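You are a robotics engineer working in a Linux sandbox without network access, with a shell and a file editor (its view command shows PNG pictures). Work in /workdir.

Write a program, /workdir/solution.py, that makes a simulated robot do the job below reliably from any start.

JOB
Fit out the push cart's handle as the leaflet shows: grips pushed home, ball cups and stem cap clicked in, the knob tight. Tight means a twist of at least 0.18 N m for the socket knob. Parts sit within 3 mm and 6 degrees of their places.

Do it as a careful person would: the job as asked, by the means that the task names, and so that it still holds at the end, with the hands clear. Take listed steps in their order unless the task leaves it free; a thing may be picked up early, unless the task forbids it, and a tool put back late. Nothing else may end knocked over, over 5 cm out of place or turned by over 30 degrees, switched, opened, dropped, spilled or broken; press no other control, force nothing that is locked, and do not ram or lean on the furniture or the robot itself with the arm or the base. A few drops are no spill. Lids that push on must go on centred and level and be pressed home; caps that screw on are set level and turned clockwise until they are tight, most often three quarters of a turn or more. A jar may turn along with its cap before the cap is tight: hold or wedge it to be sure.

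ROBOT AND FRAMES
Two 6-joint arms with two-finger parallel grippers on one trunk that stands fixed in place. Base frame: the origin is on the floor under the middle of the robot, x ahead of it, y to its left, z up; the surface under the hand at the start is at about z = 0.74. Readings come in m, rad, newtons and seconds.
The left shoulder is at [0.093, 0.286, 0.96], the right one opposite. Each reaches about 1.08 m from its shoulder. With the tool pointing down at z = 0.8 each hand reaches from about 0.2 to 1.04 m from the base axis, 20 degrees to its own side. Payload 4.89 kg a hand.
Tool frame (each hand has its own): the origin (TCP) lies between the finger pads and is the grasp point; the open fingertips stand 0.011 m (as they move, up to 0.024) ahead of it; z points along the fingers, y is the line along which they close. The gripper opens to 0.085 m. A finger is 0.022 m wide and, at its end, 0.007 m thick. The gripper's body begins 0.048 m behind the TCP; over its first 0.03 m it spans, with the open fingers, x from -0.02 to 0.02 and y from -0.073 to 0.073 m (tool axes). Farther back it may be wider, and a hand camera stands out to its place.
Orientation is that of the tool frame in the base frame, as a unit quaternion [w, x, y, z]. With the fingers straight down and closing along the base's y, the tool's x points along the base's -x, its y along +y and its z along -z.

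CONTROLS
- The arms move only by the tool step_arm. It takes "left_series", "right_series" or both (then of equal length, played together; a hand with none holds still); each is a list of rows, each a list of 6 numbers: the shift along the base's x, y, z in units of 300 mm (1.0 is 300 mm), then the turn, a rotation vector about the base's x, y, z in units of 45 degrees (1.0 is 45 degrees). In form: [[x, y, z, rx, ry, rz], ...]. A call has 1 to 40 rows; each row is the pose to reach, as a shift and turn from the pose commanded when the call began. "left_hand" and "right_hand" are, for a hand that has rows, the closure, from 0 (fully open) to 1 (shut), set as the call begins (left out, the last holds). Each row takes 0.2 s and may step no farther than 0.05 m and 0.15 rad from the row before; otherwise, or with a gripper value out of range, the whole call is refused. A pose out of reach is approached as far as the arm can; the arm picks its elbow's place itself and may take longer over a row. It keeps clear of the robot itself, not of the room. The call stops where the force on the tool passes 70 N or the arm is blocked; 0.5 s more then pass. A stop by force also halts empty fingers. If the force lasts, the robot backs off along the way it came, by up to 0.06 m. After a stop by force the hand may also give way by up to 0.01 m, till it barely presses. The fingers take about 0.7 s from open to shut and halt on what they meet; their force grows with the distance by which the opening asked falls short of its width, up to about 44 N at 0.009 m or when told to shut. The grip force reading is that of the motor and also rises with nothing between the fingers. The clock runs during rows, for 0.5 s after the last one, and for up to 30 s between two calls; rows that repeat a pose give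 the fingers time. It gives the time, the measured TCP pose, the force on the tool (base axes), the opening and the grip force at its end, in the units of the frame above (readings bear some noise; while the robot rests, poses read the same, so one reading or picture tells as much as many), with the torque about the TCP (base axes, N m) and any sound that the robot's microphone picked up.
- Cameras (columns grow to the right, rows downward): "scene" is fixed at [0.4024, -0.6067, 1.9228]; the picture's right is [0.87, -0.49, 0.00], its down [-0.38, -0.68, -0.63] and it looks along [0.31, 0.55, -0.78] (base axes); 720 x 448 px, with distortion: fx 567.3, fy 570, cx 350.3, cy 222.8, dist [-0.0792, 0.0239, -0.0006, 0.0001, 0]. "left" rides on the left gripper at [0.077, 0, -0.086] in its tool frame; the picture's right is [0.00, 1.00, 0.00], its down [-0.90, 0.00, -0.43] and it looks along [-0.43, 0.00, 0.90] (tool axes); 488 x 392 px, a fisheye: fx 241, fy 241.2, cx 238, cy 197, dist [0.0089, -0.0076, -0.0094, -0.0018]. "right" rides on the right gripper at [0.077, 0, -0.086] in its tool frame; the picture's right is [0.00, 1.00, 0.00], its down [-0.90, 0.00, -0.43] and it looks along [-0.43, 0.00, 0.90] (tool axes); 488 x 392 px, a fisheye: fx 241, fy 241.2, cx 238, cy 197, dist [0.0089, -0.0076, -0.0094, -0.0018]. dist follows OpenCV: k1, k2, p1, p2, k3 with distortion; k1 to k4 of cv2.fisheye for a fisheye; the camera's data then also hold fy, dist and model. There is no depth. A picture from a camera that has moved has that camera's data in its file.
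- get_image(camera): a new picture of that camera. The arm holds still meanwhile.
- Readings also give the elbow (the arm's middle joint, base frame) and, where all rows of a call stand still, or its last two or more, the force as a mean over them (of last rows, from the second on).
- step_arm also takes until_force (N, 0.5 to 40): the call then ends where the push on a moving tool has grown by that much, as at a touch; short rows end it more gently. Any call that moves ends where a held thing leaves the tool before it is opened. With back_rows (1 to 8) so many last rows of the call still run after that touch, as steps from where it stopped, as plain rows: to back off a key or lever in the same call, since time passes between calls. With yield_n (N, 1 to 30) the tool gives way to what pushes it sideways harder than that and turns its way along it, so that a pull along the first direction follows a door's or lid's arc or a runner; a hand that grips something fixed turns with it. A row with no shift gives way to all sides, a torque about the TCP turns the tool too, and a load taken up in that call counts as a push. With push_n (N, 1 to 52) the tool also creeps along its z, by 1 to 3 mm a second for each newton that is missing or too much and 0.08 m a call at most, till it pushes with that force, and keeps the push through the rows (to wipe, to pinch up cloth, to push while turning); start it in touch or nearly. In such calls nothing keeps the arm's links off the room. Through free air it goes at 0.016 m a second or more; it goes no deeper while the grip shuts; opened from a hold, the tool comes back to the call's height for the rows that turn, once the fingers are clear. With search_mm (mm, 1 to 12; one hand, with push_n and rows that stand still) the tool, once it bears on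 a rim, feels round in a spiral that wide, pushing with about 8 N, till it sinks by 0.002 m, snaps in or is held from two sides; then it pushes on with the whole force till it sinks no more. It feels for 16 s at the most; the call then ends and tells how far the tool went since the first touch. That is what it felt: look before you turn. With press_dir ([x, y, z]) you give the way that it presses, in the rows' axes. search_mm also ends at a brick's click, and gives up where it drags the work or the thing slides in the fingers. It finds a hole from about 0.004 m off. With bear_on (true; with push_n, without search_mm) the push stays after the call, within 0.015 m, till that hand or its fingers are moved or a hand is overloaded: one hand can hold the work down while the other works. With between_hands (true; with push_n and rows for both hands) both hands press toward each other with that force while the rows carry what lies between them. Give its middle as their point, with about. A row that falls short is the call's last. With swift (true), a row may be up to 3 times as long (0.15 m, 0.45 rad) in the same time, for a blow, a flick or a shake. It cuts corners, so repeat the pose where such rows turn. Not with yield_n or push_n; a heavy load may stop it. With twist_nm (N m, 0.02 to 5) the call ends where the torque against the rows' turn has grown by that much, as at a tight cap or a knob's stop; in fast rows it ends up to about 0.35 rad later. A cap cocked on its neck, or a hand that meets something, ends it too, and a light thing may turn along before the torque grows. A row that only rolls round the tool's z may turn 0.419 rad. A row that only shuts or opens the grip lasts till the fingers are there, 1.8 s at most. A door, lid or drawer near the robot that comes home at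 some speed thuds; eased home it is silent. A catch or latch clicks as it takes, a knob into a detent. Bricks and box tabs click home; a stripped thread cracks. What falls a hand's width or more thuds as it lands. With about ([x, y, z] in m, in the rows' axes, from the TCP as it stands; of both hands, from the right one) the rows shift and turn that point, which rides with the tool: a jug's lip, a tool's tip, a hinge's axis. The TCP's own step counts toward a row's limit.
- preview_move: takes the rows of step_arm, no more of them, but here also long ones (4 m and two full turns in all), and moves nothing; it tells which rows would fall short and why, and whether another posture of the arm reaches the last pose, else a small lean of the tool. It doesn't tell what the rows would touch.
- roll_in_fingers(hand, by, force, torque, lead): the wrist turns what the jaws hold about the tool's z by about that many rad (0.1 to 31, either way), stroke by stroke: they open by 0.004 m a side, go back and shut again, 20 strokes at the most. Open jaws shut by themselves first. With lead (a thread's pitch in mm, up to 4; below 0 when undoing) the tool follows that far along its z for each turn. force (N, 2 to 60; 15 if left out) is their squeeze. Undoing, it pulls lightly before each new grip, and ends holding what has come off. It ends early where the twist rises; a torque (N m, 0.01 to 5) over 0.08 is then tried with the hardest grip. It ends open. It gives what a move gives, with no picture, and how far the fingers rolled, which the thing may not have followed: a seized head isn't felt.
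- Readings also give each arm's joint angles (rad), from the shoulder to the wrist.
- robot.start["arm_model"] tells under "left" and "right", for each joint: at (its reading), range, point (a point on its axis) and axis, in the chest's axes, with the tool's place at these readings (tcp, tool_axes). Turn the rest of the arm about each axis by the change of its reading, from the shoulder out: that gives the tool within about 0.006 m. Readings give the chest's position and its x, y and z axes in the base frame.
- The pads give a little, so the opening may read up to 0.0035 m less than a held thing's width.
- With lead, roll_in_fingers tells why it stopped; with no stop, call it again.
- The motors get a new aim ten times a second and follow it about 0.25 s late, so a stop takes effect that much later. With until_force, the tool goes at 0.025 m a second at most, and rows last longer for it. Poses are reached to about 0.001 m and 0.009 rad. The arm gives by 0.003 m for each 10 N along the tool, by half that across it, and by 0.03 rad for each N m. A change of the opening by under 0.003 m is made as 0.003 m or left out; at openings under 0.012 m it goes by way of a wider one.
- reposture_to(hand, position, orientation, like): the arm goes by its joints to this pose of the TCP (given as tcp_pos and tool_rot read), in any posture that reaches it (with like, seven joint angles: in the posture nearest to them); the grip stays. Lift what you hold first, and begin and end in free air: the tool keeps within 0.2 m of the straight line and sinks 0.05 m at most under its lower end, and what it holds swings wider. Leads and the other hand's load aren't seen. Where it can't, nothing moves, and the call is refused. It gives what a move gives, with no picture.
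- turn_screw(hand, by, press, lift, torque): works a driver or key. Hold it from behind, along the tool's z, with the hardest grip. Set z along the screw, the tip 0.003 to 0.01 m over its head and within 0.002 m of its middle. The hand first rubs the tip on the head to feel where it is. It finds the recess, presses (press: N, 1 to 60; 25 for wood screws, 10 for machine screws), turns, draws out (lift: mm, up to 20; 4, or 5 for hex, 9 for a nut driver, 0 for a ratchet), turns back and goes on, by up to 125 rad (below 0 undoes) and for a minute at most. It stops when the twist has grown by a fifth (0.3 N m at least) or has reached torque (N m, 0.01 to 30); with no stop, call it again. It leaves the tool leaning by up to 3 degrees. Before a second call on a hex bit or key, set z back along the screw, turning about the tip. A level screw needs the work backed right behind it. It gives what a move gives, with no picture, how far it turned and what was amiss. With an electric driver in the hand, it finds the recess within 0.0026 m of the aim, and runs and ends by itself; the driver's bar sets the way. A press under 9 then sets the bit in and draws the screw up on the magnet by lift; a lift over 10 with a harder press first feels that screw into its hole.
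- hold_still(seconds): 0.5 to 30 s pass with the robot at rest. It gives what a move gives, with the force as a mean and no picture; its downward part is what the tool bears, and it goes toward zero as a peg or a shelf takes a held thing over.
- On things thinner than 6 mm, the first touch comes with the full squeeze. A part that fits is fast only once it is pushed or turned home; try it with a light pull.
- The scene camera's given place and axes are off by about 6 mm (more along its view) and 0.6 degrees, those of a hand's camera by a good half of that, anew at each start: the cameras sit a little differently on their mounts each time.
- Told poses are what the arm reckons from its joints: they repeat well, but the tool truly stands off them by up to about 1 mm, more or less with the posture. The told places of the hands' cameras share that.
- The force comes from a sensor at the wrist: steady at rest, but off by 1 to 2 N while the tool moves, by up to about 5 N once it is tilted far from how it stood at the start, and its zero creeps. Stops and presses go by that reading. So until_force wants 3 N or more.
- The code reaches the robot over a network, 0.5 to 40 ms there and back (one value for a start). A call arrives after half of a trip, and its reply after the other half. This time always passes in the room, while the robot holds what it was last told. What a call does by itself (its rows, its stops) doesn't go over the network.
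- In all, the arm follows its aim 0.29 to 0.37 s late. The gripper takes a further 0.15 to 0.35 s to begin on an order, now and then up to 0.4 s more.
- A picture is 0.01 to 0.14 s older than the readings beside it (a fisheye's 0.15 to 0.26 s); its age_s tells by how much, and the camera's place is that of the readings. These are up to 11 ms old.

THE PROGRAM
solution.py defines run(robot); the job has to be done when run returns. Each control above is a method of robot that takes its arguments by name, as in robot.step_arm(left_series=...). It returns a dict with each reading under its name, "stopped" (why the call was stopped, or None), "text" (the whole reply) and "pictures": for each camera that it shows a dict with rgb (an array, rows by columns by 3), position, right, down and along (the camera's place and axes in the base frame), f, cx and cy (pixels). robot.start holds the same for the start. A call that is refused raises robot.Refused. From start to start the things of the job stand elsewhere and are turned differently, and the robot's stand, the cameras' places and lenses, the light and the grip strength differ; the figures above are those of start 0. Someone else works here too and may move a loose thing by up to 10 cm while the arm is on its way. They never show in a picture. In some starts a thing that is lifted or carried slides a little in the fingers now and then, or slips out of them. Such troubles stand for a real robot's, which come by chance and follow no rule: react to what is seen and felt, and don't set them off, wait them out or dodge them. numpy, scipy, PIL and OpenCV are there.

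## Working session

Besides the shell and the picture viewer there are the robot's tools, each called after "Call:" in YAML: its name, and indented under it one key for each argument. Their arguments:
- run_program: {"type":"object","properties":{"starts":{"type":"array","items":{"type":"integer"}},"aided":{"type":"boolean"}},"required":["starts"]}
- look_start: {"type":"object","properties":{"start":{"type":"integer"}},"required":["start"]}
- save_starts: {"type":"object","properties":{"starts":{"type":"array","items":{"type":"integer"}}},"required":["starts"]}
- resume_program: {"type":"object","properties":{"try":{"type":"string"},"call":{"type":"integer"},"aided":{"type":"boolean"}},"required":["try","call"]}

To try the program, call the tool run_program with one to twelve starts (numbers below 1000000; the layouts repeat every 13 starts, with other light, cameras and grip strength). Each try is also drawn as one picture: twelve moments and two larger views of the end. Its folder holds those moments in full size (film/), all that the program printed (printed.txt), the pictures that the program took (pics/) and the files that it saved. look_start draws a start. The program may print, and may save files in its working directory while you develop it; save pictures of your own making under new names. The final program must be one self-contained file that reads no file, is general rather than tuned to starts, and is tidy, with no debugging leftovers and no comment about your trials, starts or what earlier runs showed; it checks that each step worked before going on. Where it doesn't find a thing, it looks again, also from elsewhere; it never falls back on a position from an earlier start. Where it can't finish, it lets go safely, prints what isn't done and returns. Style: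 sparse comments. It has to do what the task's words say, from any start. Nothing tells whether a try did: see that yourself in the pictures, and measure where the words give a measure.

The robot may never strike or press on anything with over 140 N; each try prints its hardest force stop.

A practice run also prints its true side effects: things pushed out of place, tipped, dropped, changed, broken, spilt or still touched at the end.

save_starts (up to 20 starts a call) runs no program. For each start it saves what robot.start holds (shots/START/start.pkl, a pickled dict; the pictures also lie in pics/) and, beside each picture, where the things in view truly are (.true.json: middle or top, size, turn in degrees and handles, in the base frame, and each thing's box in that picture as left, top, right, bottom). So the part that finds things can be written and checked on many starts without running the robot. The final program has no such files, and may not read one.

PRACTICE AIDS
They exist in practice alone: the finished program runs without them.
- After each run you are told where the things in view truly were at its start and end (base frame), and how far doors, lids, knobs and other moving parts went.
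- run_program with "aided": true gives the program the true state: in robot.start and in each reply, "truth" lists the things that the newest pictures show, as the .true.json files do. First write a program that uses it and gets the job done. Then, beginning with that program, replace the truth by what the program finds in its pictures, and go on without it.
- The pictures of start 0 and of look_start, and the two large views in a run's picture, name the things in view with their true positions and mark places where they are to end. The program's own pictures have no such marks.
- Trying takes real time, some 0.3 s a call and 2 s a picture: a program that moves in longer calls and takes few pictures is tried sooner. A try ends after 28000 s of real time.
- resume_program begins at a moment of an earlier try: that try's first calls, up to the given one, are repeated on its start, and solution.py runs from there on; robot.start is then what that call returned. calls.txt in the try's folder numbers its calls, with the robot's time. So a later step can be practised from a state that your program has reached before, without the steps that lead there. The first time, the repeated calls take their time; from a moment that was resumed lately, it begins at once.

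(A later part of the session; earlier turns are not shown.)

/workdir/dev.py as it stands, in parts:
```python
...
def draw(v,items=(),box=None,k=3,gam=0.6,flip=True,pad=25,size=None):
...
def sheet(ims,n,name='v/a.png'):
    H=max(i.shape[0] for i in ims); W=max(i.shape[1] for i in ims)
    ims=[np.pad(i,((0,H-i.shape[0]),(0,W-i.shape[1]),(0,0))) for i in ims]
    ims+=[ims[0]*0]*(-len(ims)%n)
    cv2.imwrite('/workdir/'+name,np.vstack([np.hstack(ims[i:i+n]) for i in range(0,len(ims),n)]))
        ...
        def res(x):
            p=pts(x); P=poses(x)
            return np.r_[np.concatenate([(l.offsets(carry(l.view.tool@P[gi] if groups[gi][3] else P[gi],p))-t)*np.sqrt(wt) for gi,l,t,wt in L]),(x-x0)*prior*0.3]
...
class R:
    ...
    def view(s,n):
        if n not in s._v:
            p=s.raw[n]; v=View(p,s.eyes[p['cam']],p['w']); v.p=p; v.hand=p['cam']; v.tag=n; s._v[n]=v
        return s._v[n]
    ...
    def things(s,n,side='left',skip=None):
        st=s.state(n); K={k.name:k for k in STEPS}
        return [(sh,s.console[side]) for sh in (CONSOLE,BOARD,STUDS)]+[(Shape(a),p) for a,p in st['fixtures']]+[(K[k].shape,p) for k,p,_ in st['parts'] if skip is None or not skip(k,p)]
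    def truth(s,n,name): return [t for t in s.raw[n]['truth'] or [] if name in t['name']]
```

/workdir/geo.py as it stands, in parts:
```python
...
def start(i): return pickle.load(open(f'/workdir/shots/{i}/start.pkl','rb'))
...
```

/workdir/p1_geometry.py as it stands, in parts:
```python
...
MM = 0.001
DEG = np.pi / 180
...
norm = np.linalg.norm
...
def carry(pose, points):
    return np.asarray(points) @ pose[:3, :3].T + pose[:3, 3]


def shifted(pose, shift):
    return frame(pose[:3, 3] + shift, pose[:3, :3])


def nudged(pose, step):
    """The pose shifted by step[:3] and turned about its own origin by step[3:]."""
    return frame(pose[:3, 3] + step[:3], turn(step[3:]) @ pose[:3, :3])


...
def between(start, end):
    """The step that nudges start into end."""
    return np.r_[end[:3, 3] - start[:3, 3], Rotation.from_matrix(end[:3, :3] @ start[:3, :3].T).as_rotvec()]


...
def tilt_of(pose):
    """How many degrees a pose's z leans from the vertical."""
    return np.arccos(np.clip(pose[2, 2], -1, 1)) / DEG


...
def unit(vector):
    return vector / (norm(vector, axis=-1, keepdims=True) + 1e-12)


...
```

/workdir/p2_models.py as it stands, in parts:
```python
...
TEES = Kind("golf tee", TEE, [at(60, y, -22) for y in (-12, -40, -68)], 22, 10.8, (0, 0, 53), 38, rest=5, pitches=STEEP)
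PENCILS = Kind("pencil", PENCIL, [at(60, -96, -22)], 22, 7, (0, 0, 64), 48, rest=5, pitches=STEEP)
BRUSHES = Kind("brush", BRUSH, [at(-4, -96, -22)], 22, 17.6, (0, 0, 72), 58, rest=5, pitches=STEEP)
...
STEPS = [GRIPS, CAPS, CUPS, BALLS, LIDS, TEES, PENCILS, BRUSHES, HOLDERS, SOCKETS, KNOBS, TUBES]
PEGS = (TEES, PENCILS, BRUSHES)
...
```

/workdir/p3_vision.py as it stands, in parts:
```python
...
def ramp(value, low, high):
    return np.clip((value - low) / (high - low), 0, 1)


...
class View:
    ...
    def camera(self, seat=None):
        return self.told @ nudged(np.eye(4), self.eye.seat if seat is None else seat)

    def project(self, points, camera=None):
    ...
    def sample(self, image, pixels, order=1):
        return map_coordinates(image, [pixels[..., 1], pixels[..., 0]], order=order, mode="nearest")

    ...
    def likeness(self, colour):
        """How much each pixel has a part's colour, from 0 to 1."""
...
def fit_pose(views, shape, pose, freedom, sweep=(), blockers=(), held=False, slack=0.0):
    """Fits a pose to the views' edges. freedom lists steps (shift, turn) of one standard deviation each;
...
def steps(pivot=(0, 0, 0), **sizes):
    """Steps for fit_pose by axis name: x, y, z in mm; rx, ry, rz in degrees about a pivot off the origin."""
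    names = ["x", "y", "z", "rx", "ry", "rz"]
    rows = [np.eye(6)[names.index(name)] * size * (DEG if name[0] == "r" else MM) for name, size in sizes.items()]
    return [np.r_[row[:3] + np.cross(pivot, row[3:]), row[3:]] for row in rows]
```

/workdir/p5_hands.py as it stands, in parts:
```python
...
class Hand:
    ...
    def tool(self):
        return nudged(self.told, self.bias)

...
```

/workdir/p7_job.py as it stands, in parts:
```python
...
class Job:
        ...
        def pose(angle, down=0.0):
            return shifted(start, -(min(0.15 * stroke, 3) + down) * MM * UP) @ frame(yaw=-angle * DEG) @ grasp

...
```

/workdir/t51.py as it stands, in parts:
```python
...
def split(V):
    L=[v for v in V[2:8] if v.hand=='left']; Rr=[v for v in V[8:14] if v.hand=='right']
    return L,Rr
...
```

View /workdir/v/a.png

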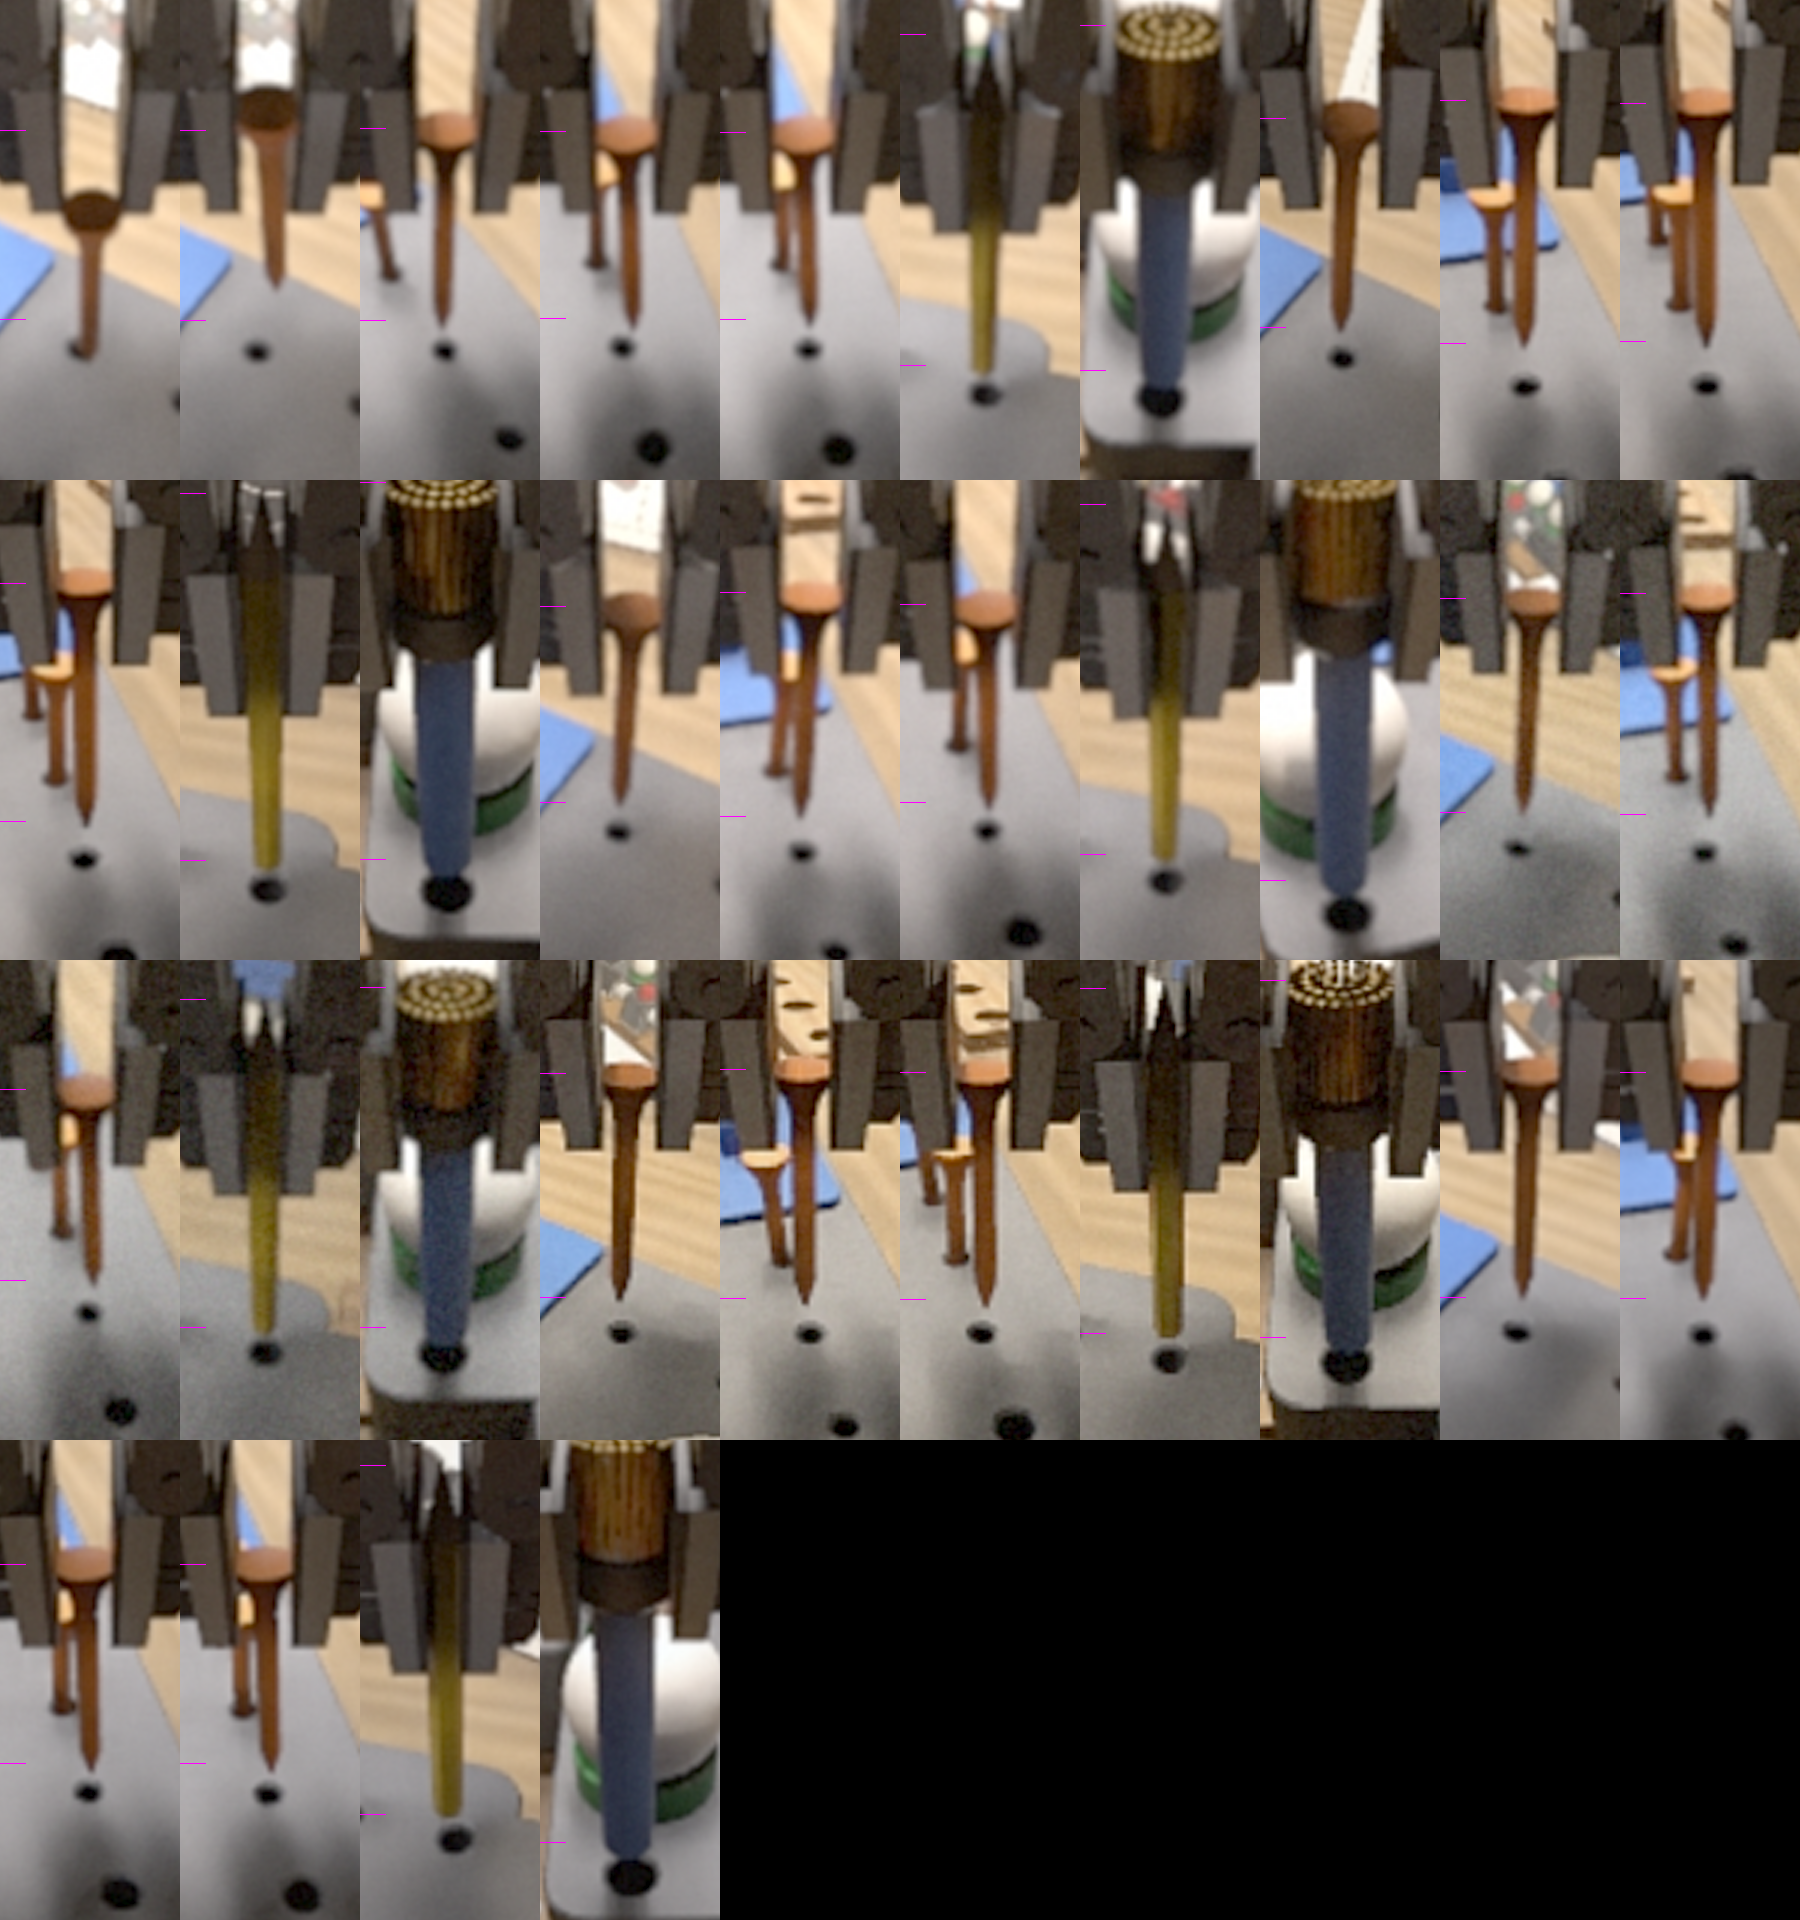

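```bash
cd /workdir; awk '/STATE.*tee/{f++} f==1' runs/021_start35/log.txt | cut -c1-200
```

```text
STATE 221 golf tee
   > ===== golf tee right 8.1 0.97 [-15, -15]
222 l 14  t 450.0 [0.62, 0.4593, 1.0008] F [-0.6, -0.6, -0.6] M [0.09, -0.07, -0.04] w 0.0161 0.0
223 r 14 {right_hand: 0.78} t 453.5 [0.9203, -0.2041, 0.8392] F [1.0, 0.5, 0.8] M [-0.08, 0.14, 0.0] w 0.0187 0.1
224 look right
   > sighted golf tee [-1.4   0.94  0.01 21.31 16.71  0.  ] 0.95
225 r 1  t 454.4 [0.9193, -0.2049, 0.8342] F [0.5, 0.0, 0.9] M [-0.03, 0.09, 0.01] w 0.0187 0.1
226 r 3 {until_force: 6} t 456.0 [0.9197, -0.2041, 0.8086] F [0.9, 0.0, 1.3] M [-0.02, 0.13, 0.01] w 0.0187 0.2
227 r 1 {right_hand: 1.0} t 457.3 [0.9197, -0.2042, 0.8087] F [0.9, 0.0, 1.5] M [-0.03, 0.09, 0.01] w 0.0108 29.7
   > grasp miss [-0.23 -0.    0.75 -0.46  1.41 -4.22] 0.0108
228 r 3  t 458.5 [0.9195, -0.2043, 0.832] F [0.6, -0.3, -0.1] M [0.05, 0.09, 0.0] w 0.0108 29.2
229 r 32  t 465.9 [0.866, 0.0777, 0.8656] F [0.0, -0.2, 0.9] M [0.02, 0.01, 0.01] w 0.01 29.4
230 look right
   > held [ 0.11 -1.69 -0.02  4.8   2.06  0.  ] 0.38
   > TRUE slide [ 9. -2.  8.] tilt 6 pitch 16
   > console [-0.11  0.09 -0.12  0.    0.    0.  ] 0.78
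231 r 3  t 467.7 [0.8657, 0.0791, 0.8634] F [-0.1, 0.1, 13.2] M [-0.19, 0.14, -0.02] w 0.01 30.1
232 r 1  t 468.6 [0.8652, 0.0791, 0.8611] F [-0.5, 0.6, 20.2] M [-0.08, 0.24, -0.02] w 0.01 29.2
233 r 1  t 469.4 [0.8656, 0.0788, 0.8553] F [-1.7, 0.4, 20.3] M [-0.11, 0.15, -0.03] w 0.01 29.8
234 r 5 {until_force: 3} t 471.0 [0.8651, 0.0788, 0.8497] F [-2.2, -0.2, 21.1] M [-0.06, 0.23, -0.01] w 0.0096 29.3
235 r 5 {until_force: 4} t 472.2 [0.8651, 0.0786, 0.8442] F [0.4, -0.9, 0.9] M [0.1, 0.06, -0.01] w 0.0096 29.9
   | stopped in row 4 (right hand): touch
   > first touch True 13.12 [  0.32   0.05 -13.15   0.58  -8.15   5.8 ]
236 r 2  t 473.3 [0.8644, 0.0778, 0.8523] F [0.4, -0.9, 0.3] M [0.11, 0.05, 0.02] w 0.0096 30.0
237 r 4  t 474.7 [0.8662, 0.079, 0.8646] F [0.5, -0.8, 0.7] M [0.08, 0.07, 0.0] w 0.0096 29.9
238 look right
   > held [ 0.05 -1.32  0.    4.74  0.83  0.  ] 0.36
   > TRUE slide [  2.  -1. -15.] tilt 11 pitch 16
   > console [-0.09  0.24 -0.18  0.    0.    0.  ] 0.77
239 r 2  t 476.4 [0.866, 0.0804, 0.8564] F [-0.2, 0.0, 1.1] M [-0.01, 0.0, -0.03] w 0.0096 30.4
240 r 1  t 477.2 [0.8661, 0.0802, 0.8553] F [-0.1, -0.2, 1.9] M [0.0, 0.05, -0.02] w 0.0096 29.5
241 r 5 {until_force: 3} t 478.8 [0.8652, 0.0806, 0.8484] F [0.5, 0.1, 0.9] M [-0.01, 0.08, -0.01] w 0.0096 29.9
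242 r 5 {until_force: 4} t 480.5 [0.8663, 0.0799, 0.826] F [-0.1, 0.3, 4.0] M [0.0, 0.0, 0.0] w 0.0096 29.5
   > first touch False -5.04 [-0.42  0.45  5.03  0.34 -1.63 -3.99]
243 r 1 {right_hand: 0.8} t 481.7 [0.866, 0.08, 0.8252] F [0.2, 0.4, 1.3] M [-0.06, 0.07, -0.02] w 0.0163 0.0
244 r 6  t 483.5 [0.866, 0.0799, 0.8702] F [-0.1, -0.1, 0.8] M [-0.01, 0.01, -0.04] w 0.0163 0.1
245 look right
   > seated [-0.15  0.02 -0.01  0.92 -1.82  0.  ] 0.47 0.33
246 r 14  t 488.3 [0.6212, -0.379, 1.0] F [0.3, 0.6, 0.0] M [-0.08, 0.08, -0.01] w 0.0163 0.1
247 l 20 {left_hand: 0.0} t 493.0 [0.8499, 0.0435, 0.8586] F [-0.7, -0.2, 0.0] M [0.04, -0.1, -0.03] w 0.0852 0.1
248 look left
249 l 13 {left_hand: 0.0} t 496.2 [0.87, 0.1793, 0.8591] F [-0.5, -1.1, -0.2] M [0.11, -0.11, -0.03] w 0.0852 0.1
250 look left
251 l 25 {left_hand: 0.0} t 501.9 [0.8479, 0.0658, 0.8591] F [-0.6, -0.3, 0.5] M [0.04, -0.12, -0.04] w 0.0852 0.0
252 look left
   >   rough [0.8571, 0.0707, 0.7654] 42 0.35
   >   rough [0.8827, 0.093, 0.7634] 110 0.35
   >   rough [0.8737, 0.0696, 0.7717] 60 0.35
   >   rough [0.8706, 0.0677, 0.7817] 90 0.35
   >   rough [0.8643, 0.0774, 0.7638] 135 0.35
   >   rough [0.8507, 0.0986, 0.7685] 38 0.35
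   >   anyhow [0.8671, 0.0779, 0.7959] 5 0.87 0.51 89 34 -13
   >   anyhow [0.8602, 0.0727, 0.7611] 42 0.0 0.0 0 0 -13
   >   anyhow [0.8853, 0.0976, 0.7653] 110 0.0 0.0 5 -1 -8
   >   anyhow [0.8687, 0.0699, 0.7691] 60 0.0 0.0 0 0 -13
   >   anyhow [0.865, 0.0675, 0.7819] 90 0.0 0.0 0 0 -10
   >   anyhow [0.8604, 0.0772, 0.7679] 135 0.0 0.0 0 0 -13
   >   anyhow [0.849, 0.0954, 0.7641] 38 0.0 0.0 0 0 -13
   > inspected golf tee [0.8695, 0.0791, 0.7942] 3 ([0.8671, 0.0779, 0.7959], 5) ('TRUE', ([0.868, 0.078, 0.795], 5))
   > TRUE [0.868, 0.078, 0.795] -68.0 5
```

```bash
cd /workdir; cat > t64.py <<'E'
__name__='x'
exec(open('dev.py').read())
import collections
K={k.name:k for k in STEPS}; res=collections.defaultdict(list)
def foot_rows(view,kind,pose,th=.4):
    column, row = view.project(pose[:3, 3])[0], view.project(carry(pose, kind.shape.points))[:, 1].min()
    rows = row + np.arange(-40, 30, 0.5)
    like = view.sample(view.likeness(kind.shape.colour), np.dstack(np.meshgrid(column + np.arange(-4, 5), rows))).max(1)
    return rows[np.argmin(np.cumsum(like - th))] - row
for d in sorted(glob.glob('runs/021_*')+glob.glob('runs/018_*')):
    r=R(d[5:].replace('start',''))
    for n in r.notes:
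        if n['what']=='aim' and K[n['kind']] in PEGS:
            v=r.view(n['n']); k=K[n['kind']]; P=v.tool@n['held']
            if tilt_of(P)<20: res[k.name].append((d[5:],n['n'],[foot_rows(v,k,P,t) for t in (.25,.4,.6)]))
for k,a in res.items():
    x=np.array([e[2] for e in a]); print(k,len(x),np.median(x,0),np.percentile(abs(x-np.median(x,0)),[50,90],axis=0).round(1).tolist())
    print([e for e in a if abs(e[2][1]-np.median(x[:,1]))>2.5])
E
timeout 570 python3 t64.py | sed 's/np.float64//g'
```

```text
golf tee 120 [5.  5.  5.5] [[2.0, 2.0, 2.2], [6.6, 6.6, 9.1]]
[('018_start25', 427, [(2.0), (2.0), (2.0)]), ('018_start25', 446, [(-0.5), (-0.5), (0.0)]), ('018_start25', 491, [(-0.5), (0.0), (0.0)]), ('018_start25', 503, [(2.0), (2.0), (2.5)]), ('018_start25', 508, [(1.5), (1.5), (2.0)]), ('018_start25', 557, [(-1.0), (-1.0), (-0.5)]), ('018_start25', 702, [(9.0), (9.0), (9.5)]), ('018_start25', 707, [(8.0), (9.0), (9.5)]), ('018_start25', 721, [(5.5), (9.0), (9.0)]), ('018_start25', 728, [(-1.5), (-1.5), (-1.0)]), ('018_start25', 776, [(-1.5), (-1.0), (-1.0)]), ('018_start25', 788, [(-1.0), (-0.5), (0.0)]), ('018_start25', 793, [(-3.0), (-2.5), (-2.5)]), ('018_start25', 807, [(-0.5), (0.0), (0.0)]), ('018_start25', 814, [(-2.0), (1.5), (1.5)]), ('018_start25', 820, [(-6.5), (-6.5), (-6.0)]), ('018_start25', 851, [(11.5), (12.5), (13.5)]), ('018_start25', 858, [(12.0), (13.0), (13.0)]), ('018_start25', 869, [(12.0), (12.0), (12.5)]), ('018_start25', 877, [(29.5), (29.5), (29.5)]), ('018_start25', 910, [(8.0), (8.5), (9.0)]), ('018_start25', 922, [(9.0), (9.0), (9.5)]), ('018_start25', 929, [(9.0), (9.0), (9.5)]), ('018_start26', 292, [(7.5), (8.0), (14.5)]), ('018_start27', 311, [(29.5), (29.5), (29.5)]), ('018_start29', 392, [(7.0), (8.0), (9.0)]), ('018_start30',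 570, [(1.5), (2.0), (2.0)]), ('018_start31', 274, [(8.0), (8.5), (11.0)]), ('018_start32', 298, [(10.5), (10.5), (11.0)]), ('018_start32', 377, [(9.5), (10.0), (10.5)]), ('018_start33', 289, [(8.0), (8.5), (9.0)]), ('018_start34', 375, [(19.5), (20.0), (20.5)]), ('021_start35', 230, [(16.0), (17.5), (28.0)]), ('021_start35', 238, [(21.0), (21.5), (24.5)]), ('021_start35', 261, [(8.0), (8.5), (9.0)]), ('021_start35', 281, [(8.0), (10.5), (11.0)]), ('021_start37', 213, [(18.0), (18.5), (19.0)]), ('021_start37', 229, [(13.5), (14.0), (16.5)]), ('021_start38', 226, [(10.5), (11.5), (24.0)]), ('021_start44', 208, [(9.0), (9.5), (10.5)]), ('021_start45', 206, [(8.0), (9.0), (9.5)]), ('021_start45', 220, [(1.5), (2.0), (2.5)])]
pencil 23 [1.5 2.  2. ] [[0.5, 0.5, 0.5], [1.0, 1.0, 1.0]]
[('018_start26', 341, [(-4.0), (-3.5), (-3.5)])]
brush 24 [-3.  -2.5 -1.5] [[1.5, 0.5, 0.5], [3.8, 3.4, 2.4]]
[('018_start30', 626, [(-6.0), (-5.5), (-2.5)]), ('018_start31', 315, [(0.5), (1.0), (1.5)]), ('018_start33', 489, [(-13.0), (-12.0), (-11.0)]), ('018_start34', 461, [(-7.5), (-7.0), (-6.5)])]
```

```bash
cd /workdir; python3 - <<'E'
s=open('t64.py').read()
a=s.index("def foot_rows"); b=s.index("for d in")
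s=s[:a]+'''def foot_rows(view,kind,pose,th=.4):
    pixels = view.project(carry(pose, kind.shape.core))
    own = np.median([view.sample(view.tint[..., k], pixels) for k in (0, 1)], 1) - view.eye.cast
    column, row = view.project(pose[:3, 3])[0], view.project(carry(pose, kind.shape.points))[:, 1].min()
    rows = row + np.arange(-40, 30, 0.5)
    like = view.sample((view.tint - view.eye.cast) @ own / (own @ own), np.dstack(np.meshgrid(column + np.arange(-4, 5), rows))).max(1)
    return rows[np.argmin(np.cumsum(np.clip(like, 0, 1) - th))] - row
'''+s[b:].replace("(.25,.4,.6)","(.35,.5,.6)").replace("if tilt_of(P)<20:","if tilt_of(P)<20 and P[2,3]>.79 and P[0,3]<.88 and -.02<P[1,3]<.1 and '018_start25' not in d:")
open('t64.py','w').write(s)
E
timeout 570 python3 t64.py | sed 's/np.float64//g'
```

```text
golf tee 72 [2.  2.5 3. ] [[0.5, 0.8, 1.0], [2.0, 2.0, 2.0]]
[('018_start27', 311, [(-25.0), (-24.5), (-24.5)]), ('018_start32', 377, [(6.5), (7.0), (7.5)]), ('021_start35', 230, [(-12.5), (-12.5), (-12.0)]), ('021_start35', 238, [(13.5), (14.5), (15.0)]), ('021_start45', 220, [(-1.0), (-0.5), (0.0)])]
pencil 23 [1.  1.5 1.5] [[0.5, 0.5, 0.5], [1.0, 1.0, 1.0]]
[('018_start26', 341, [(-4.5), (-4.0), (-4.0)])]
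brush 23 [-2.5 -1.5 -1. ] [[1.0, 0.5, 0.5], [3.5, 1.9, 1.5]]
[('018_start33', 489, [(-12.0), (-11.0), (-10.5)]), ('018_start34', 461, [(-7.5), (-6.5), (-2.5)])]
```

```bash
cd /workdir; cat > t65.py <<'E'
__name__='x'
exec(open('dev.py').read())
K={k.name:k for k in STEPS}; ims=[]
for a in sys.argv[1:]:
    run,num=a.split(':'); r=R(run); n=[t for t in r.notes if t['what']=='aim' and t['n']==int(num)][0]
    v=r.view(n['n']); k=K[n['kind']]
    c=v.project(carry(v.tool@n['held'],k.shape.middle)); box=(int(c[0]-35),int(np.clip(c[1]-90,0,212)),int(c[0]+35),int(np.clip(c[1]-90,0,212))+180)
    ims.append(draw(v,[(k.shape,v.tool@n['held'])],box=box,k=4))
sheet(ims,7)
E
python3 t65.py 018_27:311 018_32:377 021_45:220 018_26:341 018_33:489 018_34:461 021_35:230; for a in 018_start27:311 018_start32:377 021_start45:220 018_start26:341 018_start33:489 018_start34:461; do echo $a; grep -A14 "^${a#*:} look" runs/${a%:*}/log.txt | grep -E "held|TRUE|touch |searched|TROUB" | tr -s ' \n' ' '; echo; done
```

```text
018_start27:311
 > held [-0.13 0.38 -0.11 -0.01 -2.61 0. ] 0.89 > TRUE slide [-1.0, -1.0, 1.0] tilt 0 pitch 49 > first touch True 1.08 [ 0.08 0.19 -1.05 -1.48 0.76 0.87] 
018_start32:377
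 > held [-0.08 -0.81 0.04 3.13 -1.19 0. ] 0.77 > TRUE slide [-2. -0. -2.] tilt 2 pitch 41 > first touch True -3.34 [ 0.14 0.55 3.49 -5.39 4.57 -1.39] 
021_start45:220
 > held [ 0.31 -0.57 -0.03 8.39 4.11 0. ] 0.75 > TRUE slide [-0.0, -0.0, -0.0] tilt 4 pitch 15 > first touch True 2.04 [-0.13 -0.16 -2.04 0.64 5.62 3.58] > TRUE [0.869, 0.023, 0.795] 23.0 5 
018_start26:341
 > held [ 0.89 0.07 2.91 1.73 0.13 -0. ] 0.83 > TRUE slide [ 3. -0. -0.] tilt 0 pitch 15 > first touch True 19.44 [ -0.59 0.17 -19.43 -1.63 3.62 2.77] | stopped in row 2 (right hand): it sank and bears again, or is held from two sides 
018_start33:489
 > held [ 0.09 0.31 0.01 -0.47 0.03 0. ] 0.76 > TRUE slide [7. 1. 7.] tilt 2 pitch 44 > first touch True 9.95 [-0.67 0.26 -9.96 4.26 0.98 -0.53] > TRUE [0.805, -0.006, 0.816] 103.0 0 
018_start34:461
 > held [ 0.06 0.2 0.05 -1.23 -0.31 0. ] 0.72 > TRUE slide [-2. -1. 1.] tilt 0 pitch 15 > first touch True 23.03 [ -0.24 -0.35 -23.04 4.63 5.08 2.43] | stopped in row 2 (right hand): it sank and bears again, or is held from two sides 
```

View /workdir/v/a.png

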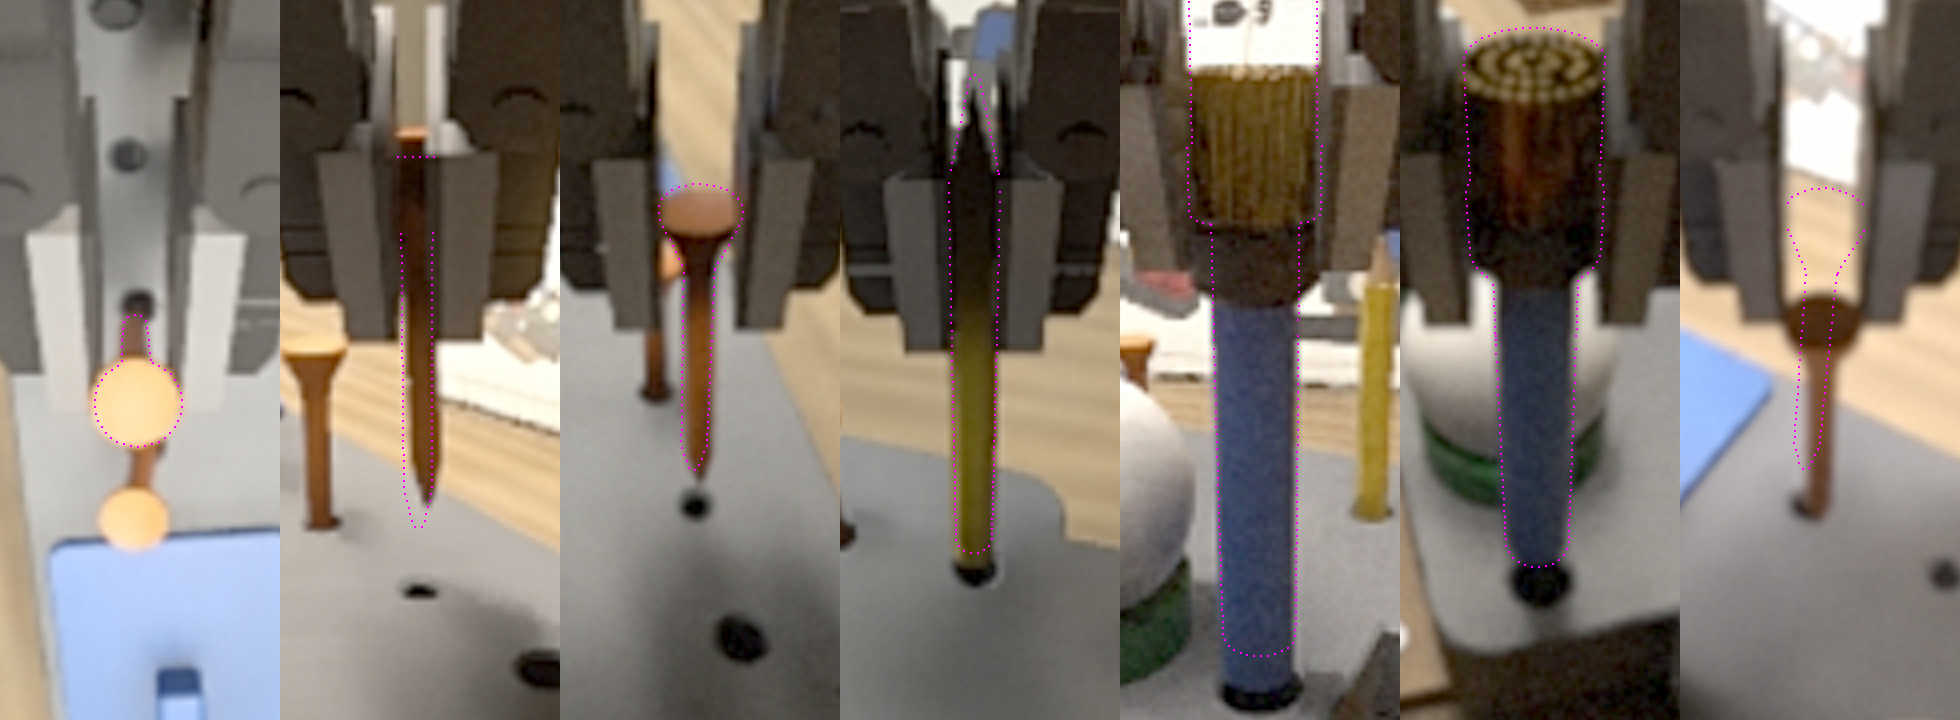

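```bash
cd /workdir; cat > alt1.py <<'E'
def foot_shown(view, kind, pose):
    """Where the colour of a peg that hangs over the grey console ends, at the distance of its foot."""
    core, foot = view.project(carry(pose, kind.shape.core)), view.project(pose[:3, 3])
    if np.median(core[:, 1]) < foot[1] + 12:
        return pose[:3, 3]
    tint = view.tint - view.eye.cast
    own = np.median([view.sample(tint[..., k], core) for k in (0, 1)], 1)
    like = np.clip(tint @ own / (own @ own), 0, 1) * ramp(view.light - np.median(view.sample(view.light, core)), -0.9, -0.5)
    end, rows = view.project(carry(pose, kind.shape.points))[:, 1].min() + {TEES: 2.5, PENCILS: 1.5}.get(kind, -1), np.arange(-40, 30, 0.5)
    shown = view.sample(like, np.dstack(np.meshgrid(foot[0] + np.arange(-4, 5), end + rows))).max(1)
    rays = view.rays(foot + [[0, 0], [0, rows[np.argmin(np.cumsum(shown - 0.5))]]])
    return pose[:3, 3] + (rays[1] - rays[0]) * norm(pose[:3, 3] - view.camera()[:3, 3])


def refit_peg(view, kind, held, blockers, felt):
    """As refit_held. One view leaves the foot's depth open: that has been felt, or else the peg slid most likely lengthwise."""
    def fitted(start):
        sway = steps(start[:3, :3] @ kind.hold * MM, rx=0.8 if kind is TEES else 0.2, y=0.4, x=0.25, z=0.12, ry=0.5 if kind is TEES else 0.1)
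        return fit_pose([view], kind.shape, start, sway, (4, 3), blockers, held=True)

    best = fitted(held)
    pose = view.tool @ best[0]
    foot = foot_shown(view, kind, pose)
    if norm(foot - pose[:3, 3]) < MM and best[1] > 0.7:
        return best
    shifts = foot - pose[:3, 3] + np.outer(np.arange(-24, 25), unit(foot - view.camera()[:3, 3])) * MM
    costs = abs(shifts[:, 2]) / 0.01 if felt else norm(shifts[:, :2], axis=1) / CX
    fits = [(*fitted(nudged(best[0], np.r_[shifts[k] @ view.tool[:3, :3], 0, lean * DEG, 0])), costs[k] + abs(lean) / CL)
            for k in range(costs.argmin() % 4, len(costs), 4) if costs[k] < costs.min() + 0.3 for lean in range(-15, 16, 3)]
    return max(fits, key=lambda fit: fit[1] - fit[2])[:2]
CX,CL=0.06,120
_old=refit_held
def refit_held(view, kind, held, blockers, felt=False):
    if kind in PEGS: return refit_peg(view,kind,held,blockers,felt)
    return _old(view,kind,held,blockers)
E
cat > t66.py <<'E'
# peg benchmark
__name__='x'
exec(open('dev.py').read())
def log(*a): pass
import collections
if len(sys.argv)>2: exec(open(sys.argv[2]).read())
K={k.name:k for k in STEPS}; g=np.random.default_rng(1); res=collections.defaultdict(list); t0=time.time()
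for s in sys.argv[1].split(','):
    r=R('021_'+s); last=None
    for n in r.notes:
        if n['what']!='aim' or K[n['kind']] not in PEGS: continue
        kind=K[n['kind']]; v=r.view(n['n']); held=n['held']
        th=r.things(n['n'],n['side'],lambda k,p:k==kind.name and norm(p[:3,3]-n['pose'][:3,3])<.01)
        pivot=held[:3,:3]@kind.hold*MM
        ref,s0=refit_held(v,kind,held,th)
        if norm(between(ref,held)[:3])>.0015: print(s,n['n'],kind.name,round(s0,2),(between(held,ref)*1e3).round(1),flush=True)
        if s0<.65: continue
        for mode in ('z','xz','xzr'):
            a=g.uniform(0,6.28); d=g.uniform(2,8); ry=g.choice([-1,1])*g.uniform(3,8)*(mode=='xzr')
            dx,dz=(0,d*np.sign(np.sin(a))) if mode=='z' else (d*np.cos(a),d*np.sin(a))
            st=nudged(ref,np.array([dx,dz,ry])@np.array(steps(pivot,x=1,z=1,ry=1)))
            up=v.tool[2,:3]; row=[]
            for felt in (False,True):
                p,s1=refit_held(v,kind,st,th,felt)
                e=(p[:3,3]-ref[:3,3])@v.tool[:3,:3].T*1e3; row+=[norm(e[:2]),abs(e[2]),abs(between(ref,p)[4]/DEG)]
                st=shifted(p,up*((ref[:3,3]-p[:3,3])@up+g.normal()*.0004))
            res[kind.name,mode].append(row)
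for k in PEGS:
    for mode in ('z','xz','xzr'):
        a=np.array(res[k.name,mode]); print(k.name,mode,len(a),'med',np.median(a,0).round(1),'max',a.max(0).round(1),'>1.9',(a[:,0]>1.9).sum(),(a[:,3]>1.9).sum())
print(round(time.time()-t0))
E
timeout 570 python3 t66.py 35,36,37,38 alt1.py
```

```text
35 230 golf tee 0.36 [ -3.4  -2.4 -13.4  44.4   1.7  -0. ]
35 238 golf tee 0.93 [  -3.3   -3.2  -11.    90.4 -158.4   -1.3]
35 276 golf tee 0.87 [ 0.1 -1.5 -0.  37.   1.9 -0. ]
37 229 golf tee 0.8 [-0.8  0.2 -1.4  3.8  0.2 -0. ]
37 274 brush 0.74 [-1.7  0.2  2.6  3.6 -0.2 -0. ]
38 226 golf tee 0.86 [-0.8 -1.1 -1.4 36.6  1.4 -0. ]
38 240 golf tee 0.85 [ 0.1 -1.9  0.  47.8  1.8  0. ]
golf tee z 14 med [1.6 2.1 1.6 0.4 0.2 1.6] max [3.8 5.1 8.9 1.3 0.8 3.3] >1.9 6 0
golf tee xz 14 med [2.8 3.3 1.5 0.7 0.3 0.2] max [5.7 6.9 6.1 1.7 1.  6.1] >1.9 10 0
golf tee xzr 14 med [3.7 4.6 4.2 0.4 0.2 1.5] max [13.1 12.8  6.9  2.4  0.6  4.5] >1.9 13 1
pencil z 4 med [1.6 2.8 3.  0.5 0.3 3. ] max [1.9 3.2 6.  1.7 1.  6. ] >1.9 1 0
pencil xz 4 med [2.7 3.8 3.  0.6 0.1 3. ] max [4.6 7.2 6.  0.8 0.3 9. ] >1.9 2 0
pencil xzr 4 med [5.7 7.2 5.1 0.4 0.5 5.4] max [12.3 17.4  6.3  1.   0.8  7.4] >1.9 3 0
brush z 4 med [1.7 2.3 1.5 0.2 0.3 0. ] max [3.9 5.4 3.  1.4 0.6 0. ] >1.9 1 0
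brush xz 4 med [2.  3.2 0.  0.7 0.5 0. ] max [3.9 5.1 3.  1.5 0.9 0. ] >1.9 2 0
brush xzr 4 med [5.9 7.9 5.7 0.8 0.3 2.7] max [10.2 14.9  9.3  1.3  1.   9.2] >1.9 2 0
192
```

```bash
cd /workdir; python3 - <<'E'
s=open('alt1.py').read()
a=s.index("def foot_shown"); b=s.index("def refit_peg")
s=s[:a]+'''def foot_shown(view, kind, pose):
    """Where the colour of a peg that hangs over the grey console ends, at the distance of its foot."""
    foot, pixels, rows = view.project(pose[:3, 3]), view.project(carry(pose, kind.shape.points)), np.arange(-40, 40, 0.5)
    if pixels[:, 1].max() < foot[1] + 45:
        return pose[:3, 3]
    end = pixels[:, 1].min() + {TEES: 2.5, PENCILS: 1.5, BRUSHES: -1}[kind]
    strip = np.dstack(np.meshgrid(foot[0] + np.arange(-5, 6), end + rows))
    strip = np.dstack([view.sample(layer, strip) for layer in (*np.moveaxis(view.tint - view.eye.cast, -1, 0), view.light)])
    shaft = strip[np.arange(len(rows)), norm(strip[..., :2], axis=2).argmax(1)][rows > 8]
    *own, light = np.median(shaft, 0)
    shown = np.clip(strip[..., :2] @ own / np.dot(own, own), 0, 1) * ramp(strip[..., 2] - light, -0.9, -0.5)
    rays = view.rays(foot + [[0, 0], [0, rows[np.argmin(np.cumsum(shown.max(1) - 0.5))]]])
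    return pose[:3, 3] + (rays[1] - rays[0]) * norm(pose[:3, 3] - view.camera()[:3, 3])


'''+s[b:]
open('alt1.py','w').write(s)
E
cat > t67.py <<'E'
__name__='x'
exec(open('dev.py').read()); exec(open('alt1.py').read())
import collections
K={k.name:k for k in STEPS}; res=collections.defaultdict(list)
for d in sorted(glob.glob('runs/021_*')+glob.glob('runs/018_*')+glob.glob('runs/019_*')):
    r=R(d[5:].replace('start',''))
    for n in r.notes:
        if n['what']=='aim' and K[n['kind']] in PEGS:
            v=r.view(n['n']); k=K[n['kind']]; P=v.tool@n['held']
            if tilt_of(P)<20 and P[2,3]>.79 and P[0,3]<.88 and -.02<P[1,3]<.1 and '018_start25' not in d: res[k.name].append((d[5:].replace('start','')+':'+str(n['n']),round(float((v.project(foot_shown(v,k,P))-v.project(P[:3,3]))[1]),1)))
for k,a in res.items():
    x=np.array([e[1] for e in a]); print(k,len(x),np.median(x),np.percentile(abs(x),[50,90]).round(1).tolist())
    print([e for e in a if abs(e[1])>2])
E
timeout 500 python3 t67.py
cat > t65.py <<'E'
__name__='x'
exec(open('dev.py').read()); exec(open('alt1.py').read())
K={k.name:k for k in STEPS}; ims=[]
for a in sys.argv[1:]:
    run,num=a.split(':'); r=R(run); n=[t for t in r.notes if t['what']=='aim' and t['n']==int(num)][0]
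    v=r.view(n['n']); k=K[n['kind']]
    c=v.project(carry(v.tool@n['held'],k.shape.middle)); box=(int(c[0]-22),int(np.clip(c[1]-90,0,212)),int(c[0]+22),int(np.clip(c[1]-90,0,212))+180)
    p,s=refit_held(v,k,n['held'],[]); t=r.truth(n['n'],k.name.split()[-1]); m=carry(v.tool@p,k.shape.middle)
    t=min(t,key=lambda t:norm(t['centre']-m)); print(a,round(s,2),((t['centre']-m)@v.tool[:3,:3]*1e3).round(),t['tilt'],round(tilt_of(v.tool@p)))
    ims.append(draw(v,[(k.shape,v.tool@p)],box=box,k=4))
sheet(ims,11)
E
python3 t65.py 018_32:377 021_45:220 018_26:341 018_33:489 018_34:461 021_35:230 021_35:238 021_35:276 021_37:274 021_38:226 021_38:240
```

```text
golf tee 96 1.5 [1.5, 3.2]
[('018_24:383', 2.5), ('018_26:268', 2.5), ('018_29:392', 3.0), ('018_31:225', 2.5), ('018_32:298', 2.5), ('018_32:377', 7.0), ('018_33:289', 3.0), ('018_34:375', 3.5), ('019_0:357', 4.0), ('019_3:279', 3.5), ('019_4:458', 3.0), ('019_4:568', 3.0), ('019_4:653', 4.0), ('019_5:296', 2.5), ('019_5:311', 3.5), ('021_35:230', -13.5), ('021_35:238', 12.0), ('021_37:229', 3.5), ('021_38:212', 2.5), ('021_38:226', 3.0), ('021_40:214', 3.0), ('021_44:208', 4.0), ('021_44:222', 2.5), ('021_45:206', 2.5)]
pencil 29 1.0 [1.0, 2.0]
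[('018_26:341', -4.0)]
brush 29 1.5 [1.5, 2.5]
[('018_31:315', 2.5), ('018_33:489', -7.5), ('019_4:873', 3.0), ('021_43:272', 2.5)]
018_32:377 0.92 [-1.  0.  3.] 2 6
021_45:220 0.81 [-0.  0. -0.] 4 1
018_26:341 0.84 [ 6.  0. -7.] 0 6
018_33:489 0.91 [1. 1. 0.] 2 3
018_34:461 0.74 [-0. -1. -0.] 0 0
021_35:230 0.96 [ 4. -1. -8.] 6 4
021_35:238 0.91 [ 3. -0. -6.] 11 10
021_35:276 0.87 [ 1. -1. -0.] 4 2
021_37:274 0.74 [ 1. -1. -2.] 0 0
021_38:226 0.84 [-0.  1.  3.] 3 2
021_38:240 0.85 [-0.  0. -0.] 2 2
```

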